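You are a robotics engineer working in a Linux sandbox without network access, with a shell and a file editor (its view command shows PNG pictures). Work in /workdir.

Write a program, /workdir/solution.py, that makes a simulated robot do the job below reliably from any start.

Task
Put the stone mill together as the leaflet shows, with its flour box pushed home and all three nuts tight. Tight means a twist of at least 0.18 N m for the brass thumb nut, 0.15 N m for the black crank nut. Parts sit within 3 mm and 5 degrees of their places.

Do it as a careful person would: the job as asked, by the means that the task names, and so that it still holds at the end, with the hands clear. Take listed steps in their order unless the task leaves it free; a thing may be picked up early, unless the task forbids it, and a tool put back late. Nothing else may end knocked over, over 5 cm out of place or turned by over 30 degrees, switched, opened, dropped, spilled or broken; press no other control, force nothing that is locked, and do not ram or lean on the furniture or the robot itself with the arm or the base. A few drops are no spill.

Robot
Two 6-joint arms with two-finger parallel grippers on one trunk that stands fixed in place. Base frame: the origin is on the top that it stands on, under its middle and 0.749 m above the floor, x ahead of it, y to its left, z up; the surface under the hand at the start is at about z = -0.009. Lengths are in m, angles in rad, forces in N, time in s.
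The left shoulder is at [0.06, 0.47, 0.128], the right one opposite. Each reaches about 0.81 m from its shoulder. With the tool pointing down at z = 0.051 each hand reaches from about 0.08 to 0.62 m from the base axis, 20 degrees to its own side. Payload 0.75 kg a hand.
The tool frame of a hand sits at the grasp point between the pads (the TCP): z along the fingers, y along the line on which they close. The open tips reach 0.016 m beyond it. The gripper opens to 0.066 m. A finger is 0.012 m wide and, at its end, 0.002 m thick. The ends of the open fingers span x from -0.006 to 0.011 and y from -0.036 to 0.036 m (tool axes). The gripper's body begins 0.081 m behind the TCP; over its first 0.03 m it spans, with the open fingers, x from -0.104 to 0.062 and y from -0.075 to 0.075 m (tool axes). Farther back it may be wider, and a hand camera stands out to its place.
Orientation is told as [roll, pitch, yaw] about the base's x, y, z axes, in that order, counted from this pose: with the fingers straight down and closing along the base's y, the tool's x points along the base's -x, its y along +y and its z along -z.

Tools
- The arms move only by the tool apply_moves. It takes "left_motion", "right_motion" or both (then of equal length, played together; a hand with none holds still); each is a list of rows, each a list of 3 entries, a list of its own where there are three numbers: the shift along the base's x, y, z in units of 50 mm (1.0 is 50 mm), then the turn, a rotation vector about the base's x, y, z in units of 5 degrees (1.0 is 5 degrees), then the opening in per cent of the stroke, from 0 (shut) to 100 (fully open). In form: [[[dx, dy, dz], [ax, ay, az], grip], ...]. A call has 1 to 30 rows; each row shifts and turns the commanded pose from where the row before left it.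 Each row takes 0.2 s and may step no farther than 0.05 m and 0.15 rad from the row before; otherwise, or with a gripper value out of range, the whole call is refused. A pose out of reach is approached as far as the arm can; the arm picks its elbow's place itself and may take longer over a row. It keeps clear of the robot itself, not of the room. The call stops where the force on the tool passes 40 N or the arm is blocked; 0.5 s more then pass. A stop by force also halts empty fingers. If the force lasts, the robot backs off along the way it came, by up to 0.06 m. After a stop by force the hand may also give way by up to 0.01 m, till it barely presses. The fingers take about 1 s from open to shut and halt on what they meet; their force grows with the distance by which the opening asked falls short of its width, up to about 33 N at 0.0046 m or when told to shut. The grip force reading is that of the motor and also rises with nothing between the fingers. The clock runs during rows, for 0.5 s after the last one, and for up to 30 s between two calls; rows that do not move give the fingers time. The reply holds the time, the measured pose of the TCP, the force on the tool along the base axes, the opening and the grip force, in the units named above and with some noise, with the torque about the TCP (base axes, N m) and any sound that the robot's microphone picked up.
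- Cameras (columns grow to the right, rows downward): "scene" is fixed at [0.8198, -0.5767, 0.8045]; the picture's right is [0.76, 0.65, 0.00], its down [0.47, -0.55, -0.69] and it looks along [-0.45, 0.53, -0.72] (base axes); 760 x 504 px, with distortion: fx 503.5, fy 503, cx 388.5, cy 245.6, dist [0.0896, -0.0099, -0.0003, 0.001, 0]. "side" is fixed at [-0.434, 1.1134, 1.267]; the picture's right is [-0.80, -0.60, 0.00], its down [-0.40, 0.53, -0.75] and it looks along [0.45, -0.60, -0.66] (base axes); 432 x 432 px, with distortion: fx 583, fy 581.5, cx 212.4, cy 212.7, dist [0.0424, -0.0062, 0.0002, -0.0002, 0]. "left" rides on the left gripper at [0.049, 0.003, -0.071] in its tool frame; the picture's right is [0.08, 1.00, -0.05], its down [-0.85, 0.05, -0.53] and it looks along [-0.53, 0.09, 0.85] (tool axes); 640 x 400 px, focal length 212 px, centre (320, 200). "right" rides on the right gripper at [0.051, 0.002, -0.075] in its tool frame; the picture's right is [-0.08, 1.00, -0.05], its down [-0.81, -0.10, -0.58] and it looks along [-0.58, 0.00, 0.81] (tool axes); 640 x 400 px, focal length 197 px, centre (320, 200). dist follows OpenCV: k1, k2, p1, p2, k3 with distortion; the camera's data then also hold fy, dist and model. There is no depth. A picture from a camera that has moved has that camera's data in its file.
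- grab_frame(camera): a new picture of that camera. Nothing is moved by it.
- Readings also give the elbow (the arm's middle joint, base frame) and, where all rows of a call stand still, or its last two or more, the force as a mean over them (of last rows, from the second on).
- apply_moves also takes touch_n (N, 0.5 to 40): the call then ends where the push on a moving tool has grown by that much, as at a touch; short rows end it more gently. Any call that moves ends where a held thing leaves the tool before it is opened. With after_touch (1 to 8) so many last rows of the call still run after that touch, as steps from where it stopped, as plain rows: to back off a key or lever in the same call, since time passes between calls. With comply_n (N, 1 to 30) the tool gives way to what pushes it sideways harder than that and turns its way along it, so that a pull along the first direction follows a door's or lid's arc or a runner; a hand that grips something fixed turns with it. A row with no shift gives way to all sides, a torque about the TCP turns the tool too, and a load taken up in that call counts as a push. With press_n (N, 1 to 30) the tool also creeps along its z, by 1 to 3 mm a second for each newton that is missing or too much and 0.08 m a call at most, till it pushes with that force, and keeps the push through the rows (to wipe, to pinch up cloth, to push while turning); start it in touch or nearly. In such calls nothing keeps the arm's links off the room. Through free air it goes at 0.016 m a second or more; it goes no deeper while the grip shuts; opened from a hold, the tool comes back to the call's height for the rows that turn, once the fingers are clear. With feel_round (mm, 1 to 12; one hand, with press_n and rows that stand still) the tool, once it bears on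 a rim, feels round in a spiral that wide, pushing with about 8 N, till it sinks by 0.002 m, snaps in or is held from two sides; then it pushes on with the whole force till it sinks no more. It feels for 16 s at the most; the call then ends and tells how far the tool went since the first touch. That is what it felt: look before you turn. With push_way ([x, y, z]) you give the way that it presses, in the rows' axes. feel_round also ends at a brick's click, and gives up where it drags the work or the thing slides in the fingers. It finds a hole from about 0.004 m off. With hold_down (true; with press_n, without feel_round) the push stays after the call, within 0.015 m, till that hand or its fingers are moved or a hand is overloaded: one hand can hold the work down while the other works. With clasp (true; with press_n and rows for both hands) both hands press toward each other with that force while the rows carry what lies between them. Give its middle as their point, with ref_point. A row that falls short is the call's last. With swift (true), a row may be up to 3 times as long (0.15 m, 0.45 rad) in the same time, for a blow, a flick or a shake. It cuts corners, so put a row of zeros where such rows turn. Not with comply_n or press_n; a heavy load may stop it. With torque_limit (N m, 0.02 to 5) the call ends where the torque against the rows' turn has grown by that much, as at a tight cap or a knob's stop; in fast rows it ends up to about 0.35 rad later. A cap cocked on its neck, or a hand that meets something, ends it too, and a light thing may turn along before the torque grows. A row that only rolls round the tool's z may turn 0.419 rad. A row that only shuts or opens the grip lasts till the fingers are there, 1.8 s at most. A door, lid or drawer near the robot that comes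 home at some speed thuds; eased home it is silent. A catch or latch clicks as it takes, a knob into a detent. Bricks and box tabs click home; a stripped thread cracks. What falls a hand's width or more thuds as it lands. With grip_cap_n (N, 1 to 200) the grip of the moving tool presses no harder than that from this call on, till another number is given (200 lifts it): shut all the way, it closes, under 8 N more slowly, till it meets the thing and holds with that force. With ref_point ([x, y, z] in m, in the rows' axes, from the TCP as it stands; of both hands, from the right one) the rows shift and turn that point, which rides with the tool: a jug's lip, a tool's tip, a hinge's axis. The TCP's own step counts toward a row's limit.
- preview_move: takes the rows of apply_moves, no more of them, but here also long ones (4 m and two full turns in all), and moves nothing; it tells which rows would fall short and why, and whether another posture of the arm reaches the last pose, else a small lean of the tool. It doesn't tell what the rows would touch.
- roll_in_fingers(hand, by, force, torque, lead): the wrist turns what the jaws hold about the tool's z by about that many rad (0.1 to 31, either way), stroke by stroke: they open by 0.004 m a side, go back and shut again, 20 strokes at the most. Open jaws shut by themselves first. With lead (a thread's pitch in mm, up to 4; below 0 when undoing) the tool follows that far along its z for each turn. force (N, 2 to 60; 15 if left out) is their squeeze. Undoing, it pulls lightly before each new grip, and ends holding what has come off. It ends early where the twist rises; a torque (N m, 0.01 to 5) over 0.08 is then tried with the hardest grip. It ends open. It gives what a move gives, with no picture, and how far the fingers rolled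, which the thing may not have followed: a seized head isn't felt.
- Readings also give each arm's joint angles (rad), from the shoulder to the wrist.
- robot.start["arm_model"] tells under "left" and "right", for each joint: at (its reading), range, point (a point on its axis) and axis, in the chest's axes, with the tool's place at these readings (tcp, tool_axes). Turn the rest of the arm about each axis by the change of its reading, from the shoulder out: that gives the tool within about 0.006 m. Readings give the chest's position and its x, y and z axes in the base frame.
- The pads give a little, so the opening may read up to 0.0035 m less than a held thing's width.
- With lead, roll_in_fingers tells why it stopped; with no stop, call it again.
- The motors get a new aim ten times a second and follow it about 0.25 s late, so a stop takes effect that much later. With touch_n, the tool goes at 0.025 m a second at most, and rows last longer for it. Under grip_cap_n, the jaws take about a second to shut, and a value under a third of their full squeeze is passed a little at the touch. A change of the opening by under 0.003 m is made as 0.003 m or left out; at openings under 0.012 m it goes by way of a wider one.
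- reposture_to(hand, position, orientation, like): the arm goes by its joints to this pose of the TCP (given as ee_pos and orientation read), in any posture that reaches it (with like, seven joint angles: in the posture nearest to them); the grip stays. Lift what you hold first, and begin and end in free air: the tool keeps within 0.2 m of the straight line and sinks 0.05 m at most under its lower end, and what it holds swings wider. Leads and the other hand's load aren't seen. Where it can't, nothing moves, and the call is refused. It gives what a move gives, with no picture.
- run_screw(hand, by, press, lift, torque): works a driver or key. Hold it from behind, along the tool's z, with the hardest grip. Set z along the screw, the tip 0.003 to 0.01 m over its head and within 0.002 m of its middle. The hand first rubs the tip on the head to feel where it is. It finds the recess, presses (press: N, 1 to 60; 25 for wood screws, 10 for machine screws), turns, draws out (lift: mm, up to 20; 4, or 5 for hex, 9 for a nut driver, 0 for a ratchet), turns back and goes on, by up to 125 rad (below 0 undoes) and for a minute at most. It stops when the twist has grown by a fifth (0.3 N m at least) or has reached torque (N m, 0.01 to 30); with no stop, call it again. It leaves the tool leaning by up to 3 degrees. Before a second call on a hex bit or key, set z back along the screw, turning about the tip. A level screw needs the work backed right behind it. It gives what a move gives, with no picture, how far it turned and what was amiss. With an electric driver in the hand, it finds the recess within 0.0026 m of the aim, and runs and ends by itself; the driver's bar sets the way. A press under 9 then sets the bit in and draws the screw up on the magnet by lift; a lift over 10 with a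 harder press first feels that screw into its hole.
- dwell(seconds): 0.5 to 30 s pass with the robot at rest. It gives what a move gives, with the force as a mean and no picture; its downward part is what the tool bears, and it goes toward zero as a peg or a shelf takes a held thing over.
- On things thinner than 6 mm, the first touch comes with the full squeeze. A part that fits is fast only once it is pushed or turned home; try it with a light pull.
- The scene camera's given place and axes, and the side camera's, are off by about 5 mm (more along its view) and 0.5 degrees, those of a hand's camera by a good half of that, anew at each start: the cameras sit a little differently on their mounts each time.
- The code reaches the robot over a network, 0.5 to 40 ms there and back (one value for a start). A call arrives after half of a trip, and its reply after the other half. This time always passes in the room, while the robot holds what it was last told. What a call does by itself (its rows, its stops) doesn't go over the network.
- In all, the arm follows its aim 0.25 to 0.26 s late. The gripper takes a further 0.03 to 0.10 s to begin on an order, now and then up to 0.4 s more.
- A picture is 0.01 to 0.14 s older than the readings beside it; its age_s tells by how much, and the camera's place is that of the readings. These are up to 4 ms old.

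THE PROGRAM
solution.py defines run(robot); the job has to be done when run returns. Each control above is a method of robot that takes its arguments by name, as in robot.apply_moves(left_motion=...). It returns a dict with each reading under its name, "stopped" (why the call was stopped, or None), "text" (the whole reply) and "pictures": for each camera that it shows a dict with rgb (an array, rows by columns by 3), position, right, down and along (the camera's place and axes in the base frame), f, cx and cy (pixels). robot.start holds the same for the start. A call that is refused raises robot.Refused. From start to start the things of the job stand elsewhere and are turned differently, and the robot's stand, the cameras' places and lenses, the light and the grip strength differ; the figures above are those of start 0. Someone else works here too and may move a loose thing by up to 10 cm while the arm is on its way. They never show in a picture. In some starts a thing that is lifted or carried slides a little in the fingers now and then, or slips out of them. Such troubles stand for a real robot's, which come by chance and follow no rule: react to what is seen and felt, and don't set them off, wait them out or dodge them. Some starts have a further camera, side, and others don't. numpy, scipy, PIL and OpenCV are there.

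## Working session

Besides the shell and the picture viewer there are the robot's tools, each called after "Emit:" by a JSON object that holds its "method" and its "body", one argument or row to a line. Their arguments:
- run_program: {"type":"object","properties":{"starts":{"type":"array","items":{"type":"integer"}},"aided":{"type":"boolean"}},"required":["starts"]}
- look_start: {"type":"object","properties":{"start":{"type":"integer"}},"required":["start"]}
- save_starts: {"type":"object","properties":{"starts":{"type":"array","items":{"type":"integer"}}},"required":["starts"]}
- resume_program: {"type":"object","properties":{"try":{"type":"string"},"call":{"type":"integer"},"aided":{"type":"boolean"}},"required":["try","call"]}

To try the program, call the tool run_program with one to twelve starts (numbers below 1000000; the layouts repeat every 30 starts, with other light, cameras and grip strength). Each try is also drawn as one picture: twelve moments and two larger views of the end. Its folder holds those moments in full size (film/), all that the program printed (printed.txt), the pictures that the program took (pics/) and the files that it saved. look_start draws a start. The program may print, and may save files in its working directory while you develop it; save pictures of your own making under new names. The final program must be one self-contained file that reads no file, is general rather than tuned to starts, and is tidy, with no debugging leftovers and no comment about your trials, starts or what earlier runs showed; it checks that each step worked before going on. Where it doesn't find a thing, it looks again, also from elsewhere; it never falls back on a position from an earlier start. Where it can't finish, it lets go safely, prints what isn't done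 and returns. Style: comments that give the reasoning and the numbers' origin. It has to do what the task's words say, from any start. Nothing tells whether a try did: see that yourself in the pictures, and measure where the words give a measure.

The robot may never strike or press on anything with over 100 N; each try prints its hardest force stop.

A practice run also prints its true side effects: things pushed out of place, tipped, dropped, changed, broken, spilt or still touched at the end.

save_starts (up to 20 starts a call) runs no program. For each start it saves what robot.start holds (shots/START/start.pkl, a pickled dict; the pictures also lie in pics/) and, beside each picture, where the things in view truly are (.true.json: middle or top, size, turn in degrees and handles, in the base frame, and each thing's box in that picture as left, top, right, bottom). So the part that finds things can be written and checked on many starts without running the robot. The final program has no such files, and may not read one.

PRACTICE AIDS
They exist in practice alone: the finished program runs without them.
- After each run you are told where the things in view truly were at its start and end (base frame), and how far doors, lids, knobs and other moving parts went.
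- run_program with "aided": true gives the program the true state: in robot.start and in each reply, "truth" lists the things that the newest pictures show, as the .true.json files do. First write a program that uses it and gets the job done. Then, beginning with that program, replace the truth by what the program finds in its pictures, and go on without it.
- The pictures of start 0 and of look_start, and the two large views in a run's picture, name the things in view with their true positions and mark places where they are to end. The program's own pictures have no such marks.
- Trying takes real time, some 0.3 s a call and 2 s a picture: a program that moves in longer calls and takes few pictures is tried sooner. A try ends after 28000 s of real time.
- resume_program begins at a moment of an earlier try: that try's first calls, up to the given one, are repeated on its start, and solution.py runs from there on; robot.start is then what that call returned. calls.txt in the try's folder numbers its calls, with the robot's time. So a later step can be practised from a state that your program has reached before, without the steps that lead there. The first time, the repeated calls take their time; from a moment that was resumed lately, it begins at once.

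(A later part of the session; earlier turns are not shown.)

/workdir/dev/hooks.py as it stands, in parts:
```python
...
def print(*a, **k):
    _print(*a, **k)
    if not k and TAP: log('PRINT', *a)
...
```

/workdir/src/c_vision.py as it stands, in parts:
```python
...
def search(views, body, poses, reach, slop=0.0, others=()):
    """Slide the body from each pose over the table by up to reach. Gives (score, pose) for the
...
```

```bash
cd /workdir && sed -i 's/>12\])/>12]+[0])/' dev/squarereplay.py && python dev/squarereplay.py | tail -17; cat src/e_bench.py
```

```text
032_start290 true   0 old  -1 | err   3 mg 0.67 tip [ 0.2 -0.3] | err   3 mg 0.06 tip [ 0.1 -0.3] | err   2 mg 0.09 tip [ 0.  -0.3]
032_start291 true   4 old   2 | err   5 mg 0.05 tip [-0.5  0.5] | err   6 mg 0.10 tip [-0.5  0.6] | err   6 mg 0.06 tip [-0.5  0.5]
033_start301 true   0 old  -2 | err  -5 mg 0.03 tip [0.4 0.2] | err   1 mg 0.05 tip [0.4 0.1] | err  -4 mg 0.05 tip [ 0.5 -0. ]
033_start302 true  -2 old  -4 | err   3 mg 0.03 tip [-0.1 -0.7] | err  -5 mg 0.02 tip [ 0.  -0.5] | err  -5 mg 0.03 tip [ 0.1 -0.7]
033_start303 true  -1 old  -1 | err   3 mg 0.04 tip [-0.9 -0. ] | err   5 mg 0.02 tip [-0.7  0.1] | err   6 mg 0.05 tip [-0.6  0.2]
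033_start317 true   1 old   3 | err   5 mg 0.01 tip [-0.1  0.4] | err   9 mg 0.04 tip [-0.2  0.5] | err   5 mg 0.05 tip [-0.1  0.4]
033_start322 true   2 old   0 | err   1 mg 0.04 tip [-0.9 -0.5] | err   1 mg 0.05 tip [-0.9 -0.5] | err   2 mg 0.06 tip [-0.8 -0.5]
033_start323 true   2 old  -1 | err   1 mg 0.05 tip [-0.6  0.2] | err   1 mg 0.01 tip [-0.6  0.2] | err   1 mg 0.03 tip [-0.5  0.2]
033_start324 true   2 old   1 | err  -2 mg 0.02 tip [0.3 0.1] | err   2 mg 0.04 tip [0.3 0.1] | err  -2 mg 0.05 tip [0.2 0.1]
033_start325 true  -1 old   6 | err  -2 mg 0.05 tip [ 0.2 -0.1] | err   9 mg 0.06 tip [ 0.1 -0.1] | err   3 mg 0.07 tip [ 0.1 -0.2]
033_start326 true  -4 old   0 | err   4 mg 0.08 tip [-0.3  0.1] | err   4 mg 0.09 tip [-0.3  0.1] | err  -1 mg 0.14 tip [0. 0.]
033_start327 true -21 old  30 | err  -2 mg 0.09 tip [ 0.1 -1. ] | err  -3 mg 0.09 tip [ 0.1 -0.8] | err  -4 mg 0.14 tip [ 0.2 -0.8]
033_start327 true -14 old   5 | err   2 mg 0.10 tip [ 0.4 -1.8] | err   2 mg 0.09 tip [ 0.5 -1.8] | err   4 mg 0.09 tip [ 0.3 -1.6]
033_start327 true -14 old   1 | err  -2 mg 0.05 tip [ 1.6 -1.8] | err  -2 mg 0.07 tip [ 1.4 -1.7] | err  -2 mg 0.07 tip [ 1.4 -1.7]
033_start327 true -15 old   1 | err  -3 mg 0.01 tip [ 1.5 -1.1] | err  23 mg 0.00 tip [ 1.4 -1.1] | err  22 mg 0.00 tip [ 1.4 -1.2]
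033_start328 true   0 old  -3 | err   7 mg 0.02 tip [ 0.1 -0.2] | err  -6 mg 0.02 tip [ 0.  -0.3] | err  -5 mg 0.03 tip [-0.  -0.2]
033_start329 true  15 old  -1 | err   6 mg 0.03 tip [-0.6 -0.7] | err  -4 mg 0.03 tip [-0.5 -0.6] | err   5 mg 0.11 tip [-0.5 -0.5]


# ======================================================================================
# What stands on the table, and ways for the arms between it
# ======================================================================================

TRAVEL_ROOM = 0.03  # on the way the tool sags by up to 0.02 m and cuts corners
TALLEST = 0.155     # of the loose things: the spindle in its block
PARKED = np.array([0, -0.55, 1.7, 0, 1.7, 0])  # joint angles: the hand high, by its shoulder


@functools.cache
def sparse_points(shape):
    """Points on the shape's edges, about 6 mm apart."""
    return shape.points[np.unique(np.round(shape.points / 6), axis=0, return_index=True)[1]]


def gap_to(bodies, part):
    points = part.to_world(sparse_points(part.shape))
    return min(body.distance(points).min() for body in bodies)


class Bench:
    """Keeps track of what is where, and moves the arms clear of it."""

    def __init__(self, robot):
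        self.robot = robot
        self.arms = [Arm(robot, "left"), Arm(robot, "right")]
        self.table = 0.0   # the table's height and the parts' scale, till they are measured
        self.scale = 1.0
        self.mill = []     # the base, then the parts fitted so far
        self.seated = {}   # those parts by their seats
        self.todo = list(SEATS)
        self.loose = []    # what else is on the table
        self.mirages = []  # places where a part was expected and wasn't found
        self.shunned = []  # arms with joint angles that have given trouble in this step
        self.unseen = 0.0  # how tall the things may be that haven't been found yet
        self.fixtures = [Body("mast", MAST, np.eye(4))]
        self.fixtures += [Body(arm.side, ARM_FOOT, shift(*arm.shoulder[:2])) for arm in self.arms]
        self.chance = np.random.default_rng(0)

    @property
    def base(self):
        return self.mill[0]

    def place_of(self, pose):
        """Where a pose's origin is, in the mill's frame and mm."""
        return self.base.to_shape(pose[:3, 3])

    def other(self, arm):
        return next(other for other in self.arms if other is not arm)

    def nearest(self, point):
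        return min(self.arms, key=lambda arm: norm(arm.shoulder - point))

    def things(self):
        return self.fixtures + self.mill + self.loose

    def others(self, part):
        return [body for body in self.things() if body is not part]

    def named(self, name):
        return next(body for body in self.mill + self.loose if body.name == name)

    def count_in(self, part, seat):
        """From now on the part belongs to the mill."""
        self.loose.remove(part)
        self.mill.append(part)
        self.seated[seat] = part

    def count_out(self, seat):
        """Put a seat back on the list; gives the part that was in it."""
        self.todo = [other for other in SEATS if other is seat or other in self.todo]
        self.mill.remove(self.seated[seat])
        return self.seated.pop(seat)

    def room(self, arm, joints, opening=None, held=None, ignore=(), floor=0.0, other=None):
        """For each row of joint angles, the gap (up to 0.05 m) between everything else and the
        arm with the held part. The table counts as lower by floor; other stands for the other
        arm's bodies where it will be elsewhere by then."""
        joints = np.atleast_2d(joints)
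        centres, radii = arm.balls(joints, opening)
        gripper = len(radii) - 18  # after its balls come nine each of upper arm and forearm
        # The robot keeps its gripper some centimetres off its own upper arm.
        own = norm(centres[:, :gripper:3, None] - centres[:, None, gripper:gripper + 9:2])
        own = (own - radii[:gripper:3, None]).min((1, 2)) - 0.075
        if held is not None:
            points = apply(arm.forward(joints), held.to_world(sparse_points(held.shape)))
            centres = np.concatenate([centres, points], 1)
            radii = np.r_[radii, np.zeros(points.shape[1])]
        gaps = np.minimum(centres[..., 2] - radii - self.table - self.unseen + floor, 0.05)
        gaps[:, gripper:gripper + 9] = 0.05  # the upper arm never points down
        for body in [*self.things(), *(self.other(arm).bodies() if other is None else other)]:
            if body not in ignore:
                near = norm(centres - body.middle) - radii < body.radius + gaps.min(1)[:, None]
                if body.name == arm.side:
                    near[:, gripper:gripper + 9] = False
                if near.any():
                    reach = np.broadcast_to(radii, near.shape)[near]
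                    gaps[near] = np.minimum(gaps[near], body.distance(centres[near]) - reach)
        return np.minimum(gaps.min(1), own)

    def way_out(self, arm, joints):
        """Joint angles, 0.01 m apart, on the roomiest straight way out into free air."""
        pose, ways = arm.forward(joints), []
        inward = unit((arm.shoulder - pose[:3, 3]) * [1, 1, 0])
        for way in unit(np.array([UP, -pose[:3, 2], UP + inward, 0.2 * UP + inward])):
            path = arm.solve(shift(*np.outer(way, np.arange(0, 0.2, 0.01))) @ pose)
            room = np.where(slack(path) > -0.1, self.room(arm, path, held=arm.held), 0)
            last = np.argmax(room.clip(None, TRAVEL_ROOM))
            if room[0] >= TRAVEL_ROOM:
                return path[:1]
            crowding = np.exp(-room[:last + 1] / 0.004).sum()
            ways.append((crowding + 100 * (TRAVEL_ROOM - room[last]).clip(0), path[:last + 1]))
        return min(ways, key=lambda way: way[0])[1]

    def stations_near(self, arm, end, count):
        """Joint angles to pass: over an end, toward the shoulder, folded up, and some at random."""
        pose = arm.forward(end)
        inward = unit((arm.shoulder - pose[:3, 3]) * [1, 1, 0])
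        rise, back = combinations([0.03, 0.07, 0.13, 0.2, 0.28, 0.36], [0, 0.08, 0.2])
        steps = [*(rise[:, None] * UP + back[:, None] * inward), -0.06 * pose[:3, 2],
                 *self.chance.normal([0, 0, 0.1], 0.08, (count, 3))]
        folded = np.r_[end[0], PARKED[1:5], end[5]]
        folding = np.linspace(end, folded, count) + self.chance.normal(0, 0.15, (count, 6))
        stations = np.vstack([arm.solve(shift(*np.transpose(steps)) @ pose), folded, folding,
                              end - np.outer([0.1, 0.25, 0.5], np.eye(6)[1])])
        return stations[(slack(stations) > 0) & (self.room(arm, stations, held=arm.held) > 0.012)]

    def route(self, arm, ends, wanted, count):
        """Joint angles to pass on the shortest way with the wanted room; None if none is found."""
        def length(a, b):  # about how far the hand moves at the most: each joint by its lever
            return np.abs((a - b) * [0.5, 0.5, 0.4, 0.25, 0.25, 0.12]).sum(-1)

        @functools.cache
        def clear(i, j):
            way = np.linspace(stations[i], stations[j], 2 + int(length(*stations[[i, j]]) / 0.025))
            # Where an end is cramped, the way has to gain room as it leaves that end.
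            needed = np.min(end_room - 0.002 + 100 * wanted ** 2 * length(way[:, None], ends), 1)
            return np.all(self.room(arm, way, held=arm.held) > np.minimum(needed, wanted))

        end_room = self.room(arm, ends, held=arm.held)
        stations = np.vstack([ends, *(self.stations_near(arm, end, count) for end in ends)])
        legs = length(stations[:, None], stations) + 0.15  # each stop takes time
        for _ in range(25 * count):
            before, way = dijkstra(legs, indices=1, return_predecessors=True)[1], [0]
            while before[way[-1]] >= 0:
                way.append(before[way[-1]])
            blocked = [(i, j) for i, j in zip(way, way[1:]) if not clear(i, j)]
            if not blocked:
                return stations[way] if len(way) > 1 else None
            for i, j in blocked:
                legs[i, j] = legs[j, i] = np.inf

    def travel(self, arm, goal, opening=None):
        """Go to joint angles, gathering speed gently after each station and losing it before.
        The fingers go to a new opening only in free air."""
        leaving = self.way_out(arm, arm.joints)
        if opening is not None and abs(min(opening, STROKE) - arm.opening) > 0.002:
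            arm.follow(leaving[1:])
            arm.set_opening(opening)
            leaving = self.way_out(arm, arm.joints)
        arriving = self.way_out(arm, goal)[::-1]
        for wanted, count, speed in ((TRAVEL_ROOM, 10, 1.0), (0.016, 30, 0.4)):
            stations = self.route(arm, np.array([leaving[-1], arriving[0]]), wanted, count)
            if stations is not None:
                break
        else:
            self.shunned.append((arm, goal))
            raise Trouble(f"there is no clear way for the {arm.side} arm")
        path = [*leaving[1:]]
        for start, end in zip(stations, stations[1:]):
            poses = arm.forward(np.linspace(start, end, 9))
            steps = np.array([step_between(a, b) for a, b in zip(poses, poses[1:])])
            # At full speed, a row moves the tool 0.04 m or 0.13 rad, or a joint 0.2 rad.
            count = max(8 * norm(steps[:, :3]).max() / 0.04, 8 * norm(steps[:, 3:]).max() / 0.13,
                        np.abs(end - start).max() / 0.2) / speed
            if count > 0.02:
                pace = np.r_[0.25, 0.6, np.ones(max(int(count - 0.7), 0)), 0.6, 0.25]
                path += [start + (end - start) * share for share in np.cumsum(pace) / pace.sum()]
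        arrived = arm.follow(path)
        arm.restate_aim()
        if arrived and len(arriving) > 1 and not arm.follow(arriving):
            # Beside its own body the robot holds back by some millimetres, which does no harm.
            arrived = arm.stop == SHORT and norm((arm.forward(goal) - arm.pose)[:3, 3]) < 0.008
        if not arrived:
            self.shunned.append((arm, goal))
            raise Trouble(f"the {arm.side} arm was stopped on its way")

    def park(self, arm):
        """Fold the arm up over its own side of the table."""
        if np.abs(arm.joints - PARKED).max() > 0.25:
            self.travel(arm, PARKED, None if arm.held else STROKE)

    def lookouts(self, arm, point, distances, dips, rolls=(0,), slant=20):
        """Joint angles from which the hand's camera sees a point, with the distance, the
        sight's dip and bearing, and the roll about it. The sight passes the fingertips at a
        slant of 27 degrees to the fingers; at a smaller one they don't hide the point."""
        distance, dip, bearing, roll = combinations(distances, np.radians(dips),
                                                    np.arange(24) * 15 * DEG, np.radians(rolls))
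        poses = (shift(*point) @ turn(2, bearing) @ turn(1, np.pi / 2 + dip) @ turn(2, roll)
                 @ shift(z=-distance) @ turn(1, slant * DEG) @ shift(*-arm.mount[:3, 3]))
        joints = arm.solve(poses)
        usable = slack(joints) > 0.08
        return [values[usable] for values in (joints, distance, dip, bearing, roll)]

    def go_to_best(self, arm, joints, costs, room=0.025):
        """Take the open hand to the cheapest joint angles with room and a way; give their index."""
        order, tries = np.argsort(costs), 0
        for first in range(0, len(order), 40):
            batch = order[first:first + 40]
            for index in batch[self.room(arm, joints[batch], STROKE) > room]:
                try:
                    self.travel(arm, joints[index], STROKE)
                    return index
                except Trouble:
                    tries += 1
                    if tries == 4:
                        raise
        raise Trouble(f"the {arm.side} arm has no room there")

    def look(self, arm):
        """A picture from the hand's camera, placed by the calibrated arm."""
        picture = self.robot.grab_frame(camera=arm.side)["pictures"][arm.side]
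        return View(picture, arm.pose @ arm.mount, arm.bodies()[:1] + self.other(arm).bodies())
```

```bash
cd /workdir && grep "^75[4-9]\|^76[0-9]" runs/033_start325/texts.log | cut -c1-330; awk -F'[][ ]' '$2>=759 && $2<=830' runs/033_start325/out.log | cut -c1-190 | grep -v "  spot\|anchor\|settle" | head -40; sed -n 1,128p src/d_arm.py | grep -n "def slack" -B32 -A10
```

```text
754 apply_moves {'right_motion': 12} []
755 apply_moves {'right_motion': 12} []
756 apply_moves {'right_motion': 12} []
757 apply_moves {'right_motion': 2} []
759 apply_moves {'right_motion': 12} []
760 apply_moves {'right_motion': 14} []
761 apply_moves {'right_motion': 30} []
762 apply_moves {'right_motion': 11} []
763 reposture_to {'hand': 'right', 'position': [np.float64(0.14988871610150153), np.float64(-0.2739310292504672), np.float64(0.0400106700200788)], 'orientation': [np.float64(-0.031537726414314404), np.float64(-0.17675973972497983), np.float64(2.8334588902535502)], 'like': [0.979, -0.204, 0.0, 2.517, 0.232, 0.89, -2.004]} []
765 apply_moves {'right_motion': 4} ['stops so far: 1, the hardest at 50 N', 'stopped in row 4 (right hand): the force on the tool passed its limit at 50 N (the readings are from after the stop); the commanded pose is now the measured one']
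766 dwell {'seconds': 1} ['stops so far: 1, the hardest at 50 N']
767 reposture_to {'hand': 'right', 'position': [np.float64(0.15002556591788424), np.float64(-0.27072884538339687), np.float64(0.02018424029620311)], 'orientation': [np.float64(-0.04271431259693981), np.float64(-0.06517313532965563), np.float64(2.8289414851991257)], 'like': [1.082, -0.175, 0.0, 2.56, 0.101, 0.747, -1.82]} ['stops
768 apply_moves {'right_motion': 7} ['stops so far: 2, the hardest at 59 N', 'stopped in row 4 (right hand): the force on the tool passed its limit at 59 N (the readings are from after the stop); the commanded pose is now the measured one']
769 dwell {'seconds': 1} ['stops so far: 2, the hardest at 59 N']
[759 1532s]     to [ -2.1 200.1] err [-36.9 -84.2 -36.4  -0.1   0.1  -0.2] F [ -2. -10.  -3.] 
[759 1532s]  EASE bridge False 41 [-43.7 -90.4 161.4   0.1  -0.1 179.8] [([-6.4, -10.9, 161.6], 92, 33)]
[760 1535s] PRINT At the bridge: the bridge doesn't go on.
[760 1535s] STATE before bridge cpu 361 ['327940']
[760 1535s] ===== bridge
[764 1546s]   hold sup 0.72 n 308 [-0.6 -0.1  0.7 -0.3 -8.7  0.7] w 25.8
[765 1548s]    STOP apply_moves stopped in row 4 (right hand): the force on the tool passed its limit at 50 N (the readings are from after the stop); the commanded pose is now the measured o
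[768 1551s]    STOP apply_moves stopped in row 4 (right hand): the force on the tool passed its limit at 59 N (the readings are from after the stop); the commanded pose is now the measured o
[781 1572s]  SPINDLE [-0.7  0.  54.5 -1.2  0.9 16.8] [([0.4, 4.9, 57.7], -89, 5)]
[781 1572s] REACH bridge right cost 4.0 tilt 40 w 26 [ 155.   -280.     -1.34] -> [333.73  95.41 143.34]
[794 1589s]   hold sup 0.77 n 388 [ 1.   0.2 -0.2  0.7 -0.4  0.3] w 25.8
[798 1601s]   hold sup 0.73 n 380 [-1.1 -0.1  2.1 -0.2 -0.2  0. ] w 25.8
[800 1603s]   hold sup 0.74 n 378 [-0.1  0.   0.1 -0.1 -0.  -0.1] w 25.8
[802 1607s]     to [  0.7 205.5] err [-1.4 -1.1  0.4 -0.2  0.   0.1] F [ 8. 12. -0.] 
[803 1610s]     to [  0.7 202. ] err [-0.6  0.8  3.3  0.4 -0.4  0.3] F [ 6. 11. 11.] 
[804 1611s]     to [  0.4 209.5] err [-0.7 -1.4 -3.4 -0.2 -0.   0.1] F [-13. -17.  -6.] 
[805 1611s]   hold sup 0.73 n 381 [ 0.   0.   0.  -0.1 -0.  -0.1] w 25.8
[806 1615s]     to [  0.4 200.9] err [ 0.4  1.6  3.3  0.9  0.  -0.1] F [11. 15. 15.] 
[807 1616s]     to [  0.8 208.4] err [-0.5 -0.6 -3.3 -0.2  0.  -0. ] F [-12. -18.  -7.] 
[808 1616s]   hold sup 0.74 n 383 [ 0.3  0.  -0.  -0.2  1.  -0.2] w 25.8
[809 1620s]     to [  0.7 200.2] err [ 0.6  1.8  4.3  0.6 -0.2  0. ] F [-2. -2.  5.] 
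[810 1621s]     to [  1.3 208.7] err [ 1.1 -0.6 -3.4 -0.5 -0.2  0.2] F [-13. -19.  -7.] 
[811 1621s]   hold sup 0.74 n 381 [-0.1 -0.  -0.   0.1  0.2  0.1] w 25.8
[812 1625s]     to [  1.2 200.3] err [-0.7 -1.1  4.3  0.  -0.3  0.2] F [11. 15.  5.] 
[813 1626s]     to [ -0.3 208.9] err [ 0.4 -0.8 -3.6 -0.5 -0.2  0.1] F [-12. -20.  -8.] 
[814 1626s]   hold sup 0.73 n 382 [ 0. -0.  0.  0. -0.  0.] w 25.8
[815 1630s]     to [ -0.4 200. ] err [-0.9 -0.8  4.8  0.3 -0.2  0.2] F [13. 21.  6.] 
[816 1631s]     to [  1.7 209.1] err [-0.7 -0.5 -3.7 -0.3 -0.1  0.1] F [-14. -19.  -7.] 
[817 1631s]   hold sup 0.73 n 381 [ 0.   0.   0.  -0.1 -0.  -0.1] w 25.8
[818 1635s]     to [  1.7 199.6] err [-1.1 -0.9  4.8  0.3 -0.3  0.1] F [11. 19.  9.] 
[819 1636s]     to [  0.4 208.7] err [ 0.2 -0.1 -3.1 -0.5  0.2  0.2] F [-12. -20.  -7.] 
[820 1636s]   hold sup 0.72 n 381 [-0.  -0.  -0.   0.1  0.1  0.1] w 25.8
[821 1640s]     to [  0.4 199.6] err [-1.9 -0.6  5.1  0.3 -0.3  0.2] F [13. 22.  6.] 
[822 1641s]     to [ -0. 209.] err [-0.1 -0.1 -3.7 -0.7  0.   0.2] F [-13. -18.  -8.] 
[823 1641s]   hold sup 0.73 n 382 [-0.  0.  0. -0. -0. -0.] w 25.8
[824 1644s]     to [ -0.1 199.2] err [-1.  -0.7  5.7  0.1 -0.1 -0.1] F [14. 21.  6.] 
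[825 1646s]     to [  2.3 209.3] err [ 0.2 -0.5 -6.  -0.4  0.1  0.3] F [-12. -19.  -8.] 
[826 1646s]   hold sup 0.73 n 381 [-0. -0.  0.  0.  0.  0.] w 25.8
[827 1650s]     to [  2.2 196.5] err [-1.5 -0.7  0.9 -0.1  0.  -0. ] F [12. 21.  4.] 
[828 1652s]     to [  2.1 191. ] err [-1.   0.9  5.8  0.5  0.  -0.1] F [ 6. 10. 13.] 
93-    shape = Shape([Prism(oblong(-19.9, 17.75, *sorted(sign * (opening / 2 + np.r_[4.74, 24.4]))),
94-                         -35, 16,
95-                         top=oblong(-2.23, 7.61, *sorted(sign * (opening / 2 + np.r_[0, 1.53]))))
96-                   for sign in (-1, 1)], spacing=0.5)
97-    shape.crease[:] = False
98-    shape.face_a[shape.points[:, 2] < -20] = 0  # farther back the fingers are curved
99-    return shape
100-
101-
102-def chain(joints):
103-    """The frames of shoulder, elbow and tool, from the shoulder's place."""
104-    q = np.moveaxis(joints, -1, 0)
105-    shoulder = turn(2, q[0]) @ turn(1, q[1])
106-    elbow = shoulder @ shift(*UPPER_ARM) @ turn(1, q[2])
107-    wrist = elbow @ shift(z=FOREARM) @ turn(2, q[3]) @ turn(1, q[4]) @ turn(2, q[5])
108-    return np.array([shoulder, elbow, wrist @ shift(z=HAND)])
109-
110-
111-def unchain(poses):
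112-    """Joint angles for tool poses from the shoulder; out of reach, the elbow is stretched."""
113-    wrist = apply(poses, [0, 0, -HAND])
114-    upper, kink = norm(UPPER_ARM), np.arctan2(UPPER_ARM[0], UPPER_ARM[2])
115-    bend = np.arccos(np.clip((norm(wrist) ** 2 - upper ** 2 - FOREARM ** 2)
116-                             / (2 * upper * FOREARM), -1, 1))
117-    swing = np.arctan2(wrist[..., 1], wrist[..., 0])
118-    reach = (np.arctan2(norm(wrist[..., :2]), wrist[..., 2])
119-             - np.arctan2(FOREARM * np.sin(bend), upper + FOREARM * np.cos(bend)))
120-    rest = inverse(turn(2, swing) @ turn(1, reach + bend)) @ poses
121-    return np.stack([swing, reach - kink, bend + kink, np.arctan2(rest[..., 1, 2], rest[..., 0, 2]),
122-                     lean(rest), np.arctan2(rest[..., 2, 1], -rest[..., 2, 0])], -1)
123-
124-
125:def slack(joints):
126-    """How far the joint that is nearest to its limit may still go."""
127-    return np.minimum(joints - JOINT_LOW, JOINT_HIGH - joints).min(-1)
128-
```

```bash
cd /workdir && python - <<'E'
import re,glob,collections
D=collections.defaultdict(list)
for f in sorted(glob.glob('runs/03[2-3]*/out.log')):
    tos=[]
    for l in open(f):
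        m=re.search(r'    to \[(.*?)\] err \[(.*?)\]',l)
        if m: tos.append((float(m[1].split()[1]),float(m[2].split()[2])))
        if 'SLIDE' in l: tos=[]
        m=re.search(r'EASE (.*?) (True|False|None) ',l)
        if m:
            c=[round(a[0]+a[1]) for a,b in zip(tos,tos[1:]) if b[0]>a[0]+a[1]+3]
            if len(c)>2 or m[2]!='True': D[m[1]].append('%s%s:%s'%(f[14:17],'' if m[2]=='True' else '!',','.join(map(str,c))))
            tos=[]
for k,v in D.items(): print(k,'\n   ','\n    '.join(v))
E
grep -ho "limit at [0-9]* N" runs/0[23]*/out.log | sort -k3 -n | uniq -c | tail -8
```

```text
runner 
    270:186,186,185
    274:186,186,186,186,186,185,186,186
    277!:196,195,202,202,201,200,200,201,200,121
    277:101,101,101,100
    302:186,187,186
    303:186,185,186
    323:187,185,185
    327!:187,186,185,185,185,184,185,184,184,185
    328:186,186,186,185,186,185
bridge 
    274!:164,166,165,165,164,164,164
    274:165,165,166,165
    325!:208,207,206,206,207,206,207,193,191
    325!:205,204,204,205,205,204,205,205,197,197
casing 
    277:155,155,154,154,154
thumb nut 
    284:171,172,172,174
crank nut 
    289:206,207,206,207
    301:206,206,206
    303!:213,214,214,214,214,214,216,214,215,216
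    322:206,207,207,208,207
    324:206,206,206
    328:206,206,206,206
      7 limit at 48 N
      4 limit at 49 N
      6 limit at 50 N
      2 limit at 52 N
      1 limit at 53 N
      2 limit at 54 N
      2 limit at 56 N
      1 limit at 59 N
```

```bash
cd /workdir && wc -l src/*.py && diff -r src backup/src_batchF && cat src/d_arm.py
```

```text
   258 src/a_geometry.py
   155 src/b_parts.py
   250 src/c_vision.py
   361 src/d_arm.py
   225 src/e_bench.py
   160 src/f_mill.py
   229 src/g_survey.py
   202 src/h_plans.py
   223 src/i_hands.py
   201 src/j_fit.py
    94 src/k_box.py
   213 src/l_nuts.py
   269 src/m_job.py
  2840 total


# ======================================================================================
# One arm: kinematics, the gripper's shape, and moving in spite of soft joints
# ======================================================================================

# Links and ranges as robot.start["arm_model"] gives them. Joints are counted here without the
# dummy third one, and on both arms in the sense of the right one.
UPPER_ARM, FOREARM, HAND = np.array([0.05955, 0.0, 0.3]), 0.3, 0.1997
# The elbow is stretched at 0.2, and the robot doesn't take its wrist through straight (0).
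JOINT_LOW = np.array([-3.054, -1.815, 0.2, -3.054, 0.0, -3.054])
JOINT_HIGH = np.array([3.054, 1.222, 3.107, 3.054, 2.199, 3.054])
# Room for the readings' offsets (up to 0.09 rad) and for the command's lead over the joint.
# Near those two straight postures a millimetre at the tool takes much of a joint's way.
JOINT_LOW += [0.1, 0.1, 0.38, 0.2, 0.3, 0.2]
JOINT_HIGH -= [0.1, 0.08, 0.2, 0.2, 0.12, 0.2]
# The share of a joint's miss that goes into its lead; less where the miss is mostly chance.
LEARNING = np.array([0.2, 0.7, 0.3, 0.12, 0.15, 0.12])
STIFFNESS = np.array([165, 165, 165, 70, 70, 14])  # N m a radian, from a blocked tool's readings
STROKE = 0.066     # the gripper's full opening
PAD_GIVE = 0.0015  # the opening reads about that much less than a held thing's width
PAD = np.array([2.7, 0.0, 11.0]) * MM  # the middle of the fingers' last 10 mm, in the tool frame

# The gripper in mm (tool frame), measured in pictures that one hand took of the other. Each
# entry: z0, z1, (x0, x1, y0, y1) at z0 and at z1. A finger's y counts from its pad.
FINGER = [(-35, 16, (-19.9, 17.8, 0, 24.4), (-2.2, 7.6, 0, 1.5)),
          (-45, -35, (-30, 32, 0, 29), (-19.9, 17.8, 0, 24.4)),
          (-62, -45, (-30, 32, 0, 29), None), (-81, -62, (-22, 22, 0, 29), None)]
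PALM = [(-105, -81, (-22, 22, -75, 75), None), (-230, -105, (-40, 28, -32, 32), None),
        (-115, -84, (-66, -22, -21, 21), (-52, -22, -21, 21)),
        (-145, -100, (-112, -60, -22, 22), None), (-97, -70, (37, 63, -13, 13), None)]
CAMERA = Shape([Prism(oblong(*PALM[-1][2]), *PALM[-1][:2])], spacing=400)
LINK = Shape([rod(45, -30, 330, sides=8)], spacing=400)
SHORT = "out of reach"  # the reply's words for rows that fell short


class Trouble(Exception):
    """A step didn't go as planned."""


class Stuck(Exception):
    """The job can't go on."""


class Moved(Trouble):
    """A part isn't where it was last known to be."""

    def __init__(self, part, how="isn't where it was"):
        super().__init__(f"the {part.name} {how}")
        self.part = part


def gripper_blocks(opening):
    """The entries of both fingers and of the palm; opening in mm."""
    def placed(span, sign):
        return (*span[:2], *sorted(sign * (opening / 2 + y) for y in span[2:]))

    return ([(z0, z1, placed(low, sign), placed(high or low, sign))
             for z0, z1, low, high in FINGER for sign in (-1, 1)]
            + [(z0, z1, low, high or low) for z0, z1, low, high in PALM])


@functools.cache
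def gripper_shape(opening):
    """The gripper as something that hides things, with 1 mm to spare; opening in mm."""
    spare = np.array([-1, 1, -1, 1])
    return Shape([Prism(oblong(*(low + spare)), z0, z1 + 1, top=oblong(*(high + spare)))
                  for z0, z1, low, high in gripper_blocks(opening)[:-1]], spacing=200)


@functools.cache
def gripper_balls(opening):
    """Balls (x, y, z, radius in m) that fill the gripper; opening in mm."""
    def spread(low, high, radius):
        inset = min(0.8 * radius, (high - low) / 2)
        count = 1 + int(np.ceil((high - low - 2.1 * radius) / (1.5 * radius)))
        return np.linspace(low + inset, high - inset, count) if count > 1 else [(low + high) / 2]

    balls = []
    for z0, z1, low, high in gripper_blocks(opening):
        z = z1
        while z > z0 + 3:
            x0, x1, y0, y1 = np.add(low, np.subtract(high, low) * (z - z0) / (z1 - z0))
            radius = np.clip(min(y1 - y0, z1 - z0) / 1.8, 1.2, 10 if z1 > -95 else 20)
            balls += itertools.product(spread(x0, x1, radius), spread(y0, y1, radius),
                                       [max(z - 0.8 * radius, z0 + 0.8 * radius)], [radius])
            z -= max(1.5 * radius, 3)
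    return np.array(balls) * MM


def fingertip_shape(opening):
    """The fingers' outline near the tips, where their inner faces fall back by 4.7 mm in 51."""
    shape = Shape([Prism(oblong(-19.9, 17.75, *sorted(sign * (opening / 2 + np.r_[4.74, 24.4]))),
                         -35, 16,
                         top=oblong(-2.23, 7.61, *sorted(sign * (opening / 2 + np.r_[0, 1.53]))))
                   for sign in (-1, 1)], spacing=0.5)
    shape.crease[:] = False
    shape.face_a[shape.points[:, 2] < -20] = 0  # farther back the fingers are curved
    return shape


def chain(joints):
    """The frames of shoulder, elbow and tool, from the shoulder's place."""
    q = np.moveaxis(joints, -1, 0)
    shoulder = turn(2, q[0]) @ turn(1, q[1])
    elbow = shoulder @ shift(*UPPER_ARM) @ turn(1, q[2])
    wrist = elbow @ shift(z=FOREARM) @ turn(2, q[3]) @ turn(1, q[4]) @ turn(2, q[5])
    return np.array([shoulder, elbow, wrist @ shift(z=HAND)])


def unchain(poses):
    """Joint angles for tool poses from the shoulder; out of reach, the elbow is stretched."""
    wrist = apply(poses, [0, 0, -HAND])
    upper, kink = norm(UPPER_ARM), np.arctan2(UPPER_ARM[0], UPPER_ARM[2])
    bend = np.arccos(np.clip((norm(wrist) ** 2 - upper ** 2 - FOREARM ** 2)
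                             / (2 * upper * FOREARM), -1, 1))
    swing = np.arctan2(wrist[..., 1], wrist[..., 0])
    reach = (np.arctan2(norm(wrist[..., :2]), wrist[..., 2])
             - np.arctan2(FOREARM * np.sin(bend), upper + FOREARM * np.cos(bend)))
    rest = inverse(turn(2, swing) @ turn(1, reach + bend)) @ poses
    return np.stack([swing, reach - kink, bend + kink, np.arctan2(rest[..., 1, 2], rest[..., 0, 2]),
                     lean(rest), np.arctan2(rest[..., 2, 1], -rest[..., 2, 0])], -1)


def slack(joints):
    """How far the joint that is nearest to its limit may still go."""
    return np.minimum(joints - JOINT_LOW, JOINT_HIGH - joints).min(-1)


def loads(joints):
    """The weight's moment on shoulder and elbow, as a share of that of the level arm."""
    elbow = np.sin(joints[..., 1] + joints[..., 2])
    return 0.6 * np.sin(joints[..., 1] + 0.2) + 0.4 * elbow, elbow


class Arm:
    """Poses and joint angles here are the true ones, as far as calibration knows them; what
    the robot reads is called told."""

    def __init__(self, robot, side):
        self.robot, self.side = robot, side
        self.mirror = 1 if side == "right" else -1
        self.shoulder = np.add(robot.start["chest position"],
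                               robot.start["arm_model"][side]["point"][1])
        # The six joints' offsets, shoulder and elbow flex, the shoulder's shift and its tilt.
        self.errors = np.zeros(13)
        self.local = np.eye(4)     # what the latest look at the mill showed to be left over
        self.grip = 100.0
        self.held = None           # a Body whose pose is given in the tool frame
        self.read(robot.start)
        self.mount = inverse(self.told_pose) @ View(robot.start["pictures"][side]).pose
        self.aim = self.told_pose  # the commanded pose, from which rows count
        self.stop = None           # why the last move was cut short
        self.learnt = np.zeros((2, 6))  # see leads()

    def read(self, reply):
        side, mirror = self.side, self.mirror
        axes = Rotation.from_euler("xyz", reply[side + "_orientation"]).as_matrix() * [-1, 1, -1]
        self.told_pose = make_pose(axes, reply[side + "_ee_pos"])
        self.told = np.delete(reply[side + "_joint angles"], 2) * [mirror, 1, 1, mirror, 1, mirror]
        self.opening = reply[side + "_grip_width"]
        self.reply = reply

    def root(self, errors):
        return nudged(shift(*self.shoulder), np.r_[errors[8:], 0])

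    def frames(self, joints):
        return self.local @ self.root(self.errors) @ chain(joints)

    def forward(self, joints):
        return self.frames(joints)[2]

    def solve(self, poses):
        return unchain(inverse(self.local @ self.root(self.errors)) @ poses)

    def forward_told(self, told):
        return shift(*self.shoulder) @ chain(told)[2]

    def solve_told(self, pose):
        return unchain(shift(*-self.shoulder) @ pose)

    def corrected(self, told, told_pose, errors):
        """The true pose for readings; the pose is told more finely than the angles."""
        joints = told + errors[:6]
        joints[1:3] += errors[6:8] * loads(told)
        return self.root(errors) @ chain(joints)[2] @ inverse(self.forward_told(told)) @ told_pose

    @property
    def pose(self):
        return self.local @ self.corrected(self.told, self.told_pose, self.errors)

    @property
    def joints(self):
        return self.solve(self.pose)

    @property
    def load(self):
        """The held part in the base frame."""
        return self.held.at(self.pose @ self.held.pose)

    def balls(self, joints, opening=None):
        """Centres (a set for each row of joints) and radii of balls that fill the arm."""
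        gripper = gripper_balls(round((self.opening if opening is None else opening) / MM))
        shoulder, elbow, tool = self.frames(joints)
        shares = np.linspace(0.2, 1, 9)[:, None]
        centres = [apply(tool, gripper[:, :3]), apply(shoulder, shares * UPPER_ARM),
                   apply(elbow, (shares - 0.1) * FOREARM * UP)]
        return np.concatenate(centres, -2), np.r_[gripper[:, 3], [0.045] * 18]

    def bodies(self, pose=None, opening=None):
        """The gripper, its camera and the two long links, as things in the way."""
        pose = self.pose if pose is None else pose
        shoulder, elbow, _ = self.frames(self.solve(pose))
        return [Body("gripper", gripper_shape(round((opening or self.opening) / MM)), pose),
                Body("camera", CAMERA, pose), Body("forearm", LINK, elbow),
                Body("upper arm", LINK, shoulder @ turn(1, 0.2))]

    def find_mount(self, picture):
        """Correct the camera's place on the hand from where it sees the open fingertips."""
        view = View(picture, self.mount)
        tips = Body("fingertips", fingertip_shape(self.opening / MM), np.eye(4))
        scores = cv2.blur(view.shift_scores(*view.edges(tips), 25), (5, 5))
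        middle = np.array([0, 0, 0.005])
        ray = view.rays(view.project(middle) + cv2.minMaxLoc(scores)[3] - 25)
        guess = shift(*(view.eye + ray * norm(middle - view.eye) - middle))
        fit = fit_pose([view], [tips.at(guess)], [0.003] * 3 + [0.005] * 3,
                       spreads=(8, 6, 4, 3, 2, 1), prior=np.eye(4))
        return fit.support, inverse(fit.pose) @ self.mount

    def leads(self, joints):
        """How far the command is ahead of each joint as it slides backward, and forward: a
        rough rule from moving the joints to and fro, plus what this arm's moves have shown."""
        shoulder, elbow = loads(joints)
        sag = np.array([0, -0.026 * shoulder, -0.006 * elbow, 0, 0, 0])
        friction = np.array([0.003, 0.004 + 0.02 * abs(shoulder), 0.01, 0.003, 0.005, 0.003])
        return np.sort([sag - friction, sag + friction] + self.learnt, axis=0)

    @property
    def lead(self):
        return self.solve_told(self.aim) - self.solve_told(self.told_pose)

    def follow(self, path, opening=None, touching=False, rest=0, torques=0.0, **options):
        """Go through rows of joint angles; False if the call was cut short. A joint stays put
        till its command is ahead by what friction takes, so that lead is added as it sets off.
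        The motors count in steps of 0.0015 rad; less than that isn't worth setting off for."""
        if opening is not None:
            self.grip = float(np.clip(100 * opening / STROKE, 0, 100))
        if self.stop and len(path):
            self.restate_aim()
        before = self.joints
        offsets = self.solve_told(self.told_pose) - before
        lead, sliding, aims = np.clip(self.lead, *self.leads(before)), np.zeros(6), []
        for joints in path:
            share = np.clip(np.abs(joints - before) / 0.002, 0, 1)
            lead += share * (np.choose(joints > before, self.leads(joints)) - lead)
            sliding += share * (np.sign(joints - before) - sliding)
            aims.append(self.forward_told(joints + offsets + lead + torques / STIFFNESS))
            before = joints
        arrived = self.command(aims, rest, **options)
        if arrived and not touching:
            misses = self.lead - self.leads(self.joints)
            self.learnt += LEARNING * np.clip([-sliding, sliding], 0, 1) * misses.clip(-0.02, 0.02)
            self.learnt = self.learnt.clip(-LEARNING / 20, LEARNING / 20)
        return arrived

    def command(self, aims, rest=0, **options):
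        """Pass the commanded pose through aims, then stand still for some rows. A row may
        take up to 0.05 m and 0.15 rad, a call up to 30 rows."""
        steps = []
        for aim in aims:
            step = step_between(self.aim, aim)
            count = 1 + int(max(norm(step[:3]) / 0.049, norm(step[3:]) / 0.148))
            steps += [step / count] * count
            self.aim = aim
        rows = [[list(step[:3] / 0.05), list(step[3:] / (5 * DEG)), self.grip]
                for step in steps + [np.zeros(6)] * rest]
        for first in range(0, len(rows), 30):
            motion = {self.side + "_motion": rows[first:first + 30]}
            try:
                self.read(self.robot.apply_moves(**motion, **options))
            except self.robot.Refused as refusal:
                self.stop = "refused"
                raise Trouble(f"a move of the {self.side} arm was refused") from refusal
            stop = self.reply["stopped"] or (SHORT if SHORT in self.reply["text"] else None)
            self.stop = stop or self.stop
            if self.held and stop:  # empty fingers take a second to shut
                self.read(self.robot.dwell(seconds=1))
            if self.held and self.opening < 0.0012:  # the thinnest wall reads 0.0025 m
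                part, self.held = self.load, None
                raise Moved(part, "slipped out of the fingers")
            if stop:
                return False
        return True

    def restate_aim(self):
        """Rows add up with some drift, and a stop takes the command back to about where the
        tool rests. A posture is absolute."""
        if self.stop:
            resting = self.solve_told(self.told_pose) + self.leads(self.joints).mean(0)
            self.aim, self.stop = self.forward_told(resting), None
        angles = Rotation.from_matrix(self.aim[:3, :3] * [-1, 1, -1]).as_euler("xyz")
        with contextlib.suppress(self.robot.Refused):
            self.read(self.robot.reposture_to(
                hand=self.side, position=list(self.aim[:3, 3]), orientation=list(angles),
                like=self.reply[self.side + "_joint angles"]))

    def line(self, goal, speed=0.08, start=None):
        """Poses along the straight way to a pose, one for each row of 0.2 s."""
        start = self.pose if start is None else start
        step = step_between(start, goal)
        count = 1 + int(max(norm(step[:3]), 0.12 * norm(step[3:])) / (0.2 * speed))
        return [nudged(start, step * (k + 1) / count) for k in range(count)]

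    def trace(self, poses, **options):
        path = self.solve(np.array(poses))
        if slack(path).min() < min(slack(self.joints), 0) - 0.15:
            raise Trouble(f"the {self.side} arm doesn't reach there")
        return self.follow(path, **options)

    def move(self, goal, speed=0.08, **options):
        return self.trace(self.line(goal, speed), **options)

    def rates(self, point):
        """How a point (tool frame) shifts and turns with each joint: 6 x 6."""
        here, *moved = self.forward(self.joints + 1e-4 * np.eye(7, 6, -1)) @ shift(*point)
        return np.transpose([step_between(here, pose) / 1e-4 for pose in moved])

    def push(self, goal, point, force):
        """Move against a force that is expected at a point. The arm is softer across its reach
        than along it, so merely aiming farther would push askew and tip the wrist."""
        return self.move(goal, 0.005, touching=True, torques=force @ self.rates(point)[:3])

    def wriggle(self, goal, point, radius, twist, rows=24):
        """Move to a pose while a point (tool frame) circles and twists about the vertical.
        Shoulder and elbow take no part in that: friction would make them jump as they turn back."""
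        start = self.pose
        shares = np.arange(1, rows + 1) / rows
        path = self.solve(np.array([nudged(start, s * step_between(start, goal)) for s in shares]))
        rates = self.rates(point) * [1, 0, 0, 1, 1, 1]
        weights = np.diag([1, 1, 0.1, 0.02, 0.02, 0.1])
        phase = np.arange(rows) * 2 * np.pi / 6
        swell = np.sin(np.pi * shares).clip(0) ** 0.3
        steps = np.zeros((rows, 6))
        steps[:, 0], steps[:, 1] = radius * np.cos(phase), radius * np.sin(phase)
        steps[:, 5] = twist * np.sin(0.62 * phase)  # out of step, so that all pairings come up
        path += swell[:, None] * steps @ (np.linalg.pinv(weights @ rates) @ weights).T
        return self.follow(path, touching=True)

    def set_opening(self, opening, **options):
        self.follow([], opening, touching=True, rest=2, **options)

    def settle(self, goal, tolerance=0.0007, speed=0.05):
        """Move, and correct what friction has left over; the height matters less. A tool that
        stays put after a stop or over 4 mm short is blocked, and pressing on won't help."""
        for _ in range(5):
            before = self.pose
            arrived = self.move(goal, speed)
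            miss, gone = step_between(self.pose, goal), step_between(before, self.pose)
            blocked = norm(gone[:3]) < 0.001 and (not arrived or norm(miss[:3]) > 0.004)
            if blocked or norm(miss * [1, 1, 0.4, 0.04, 0.04, 0.04]) < tolerance:
                break
```

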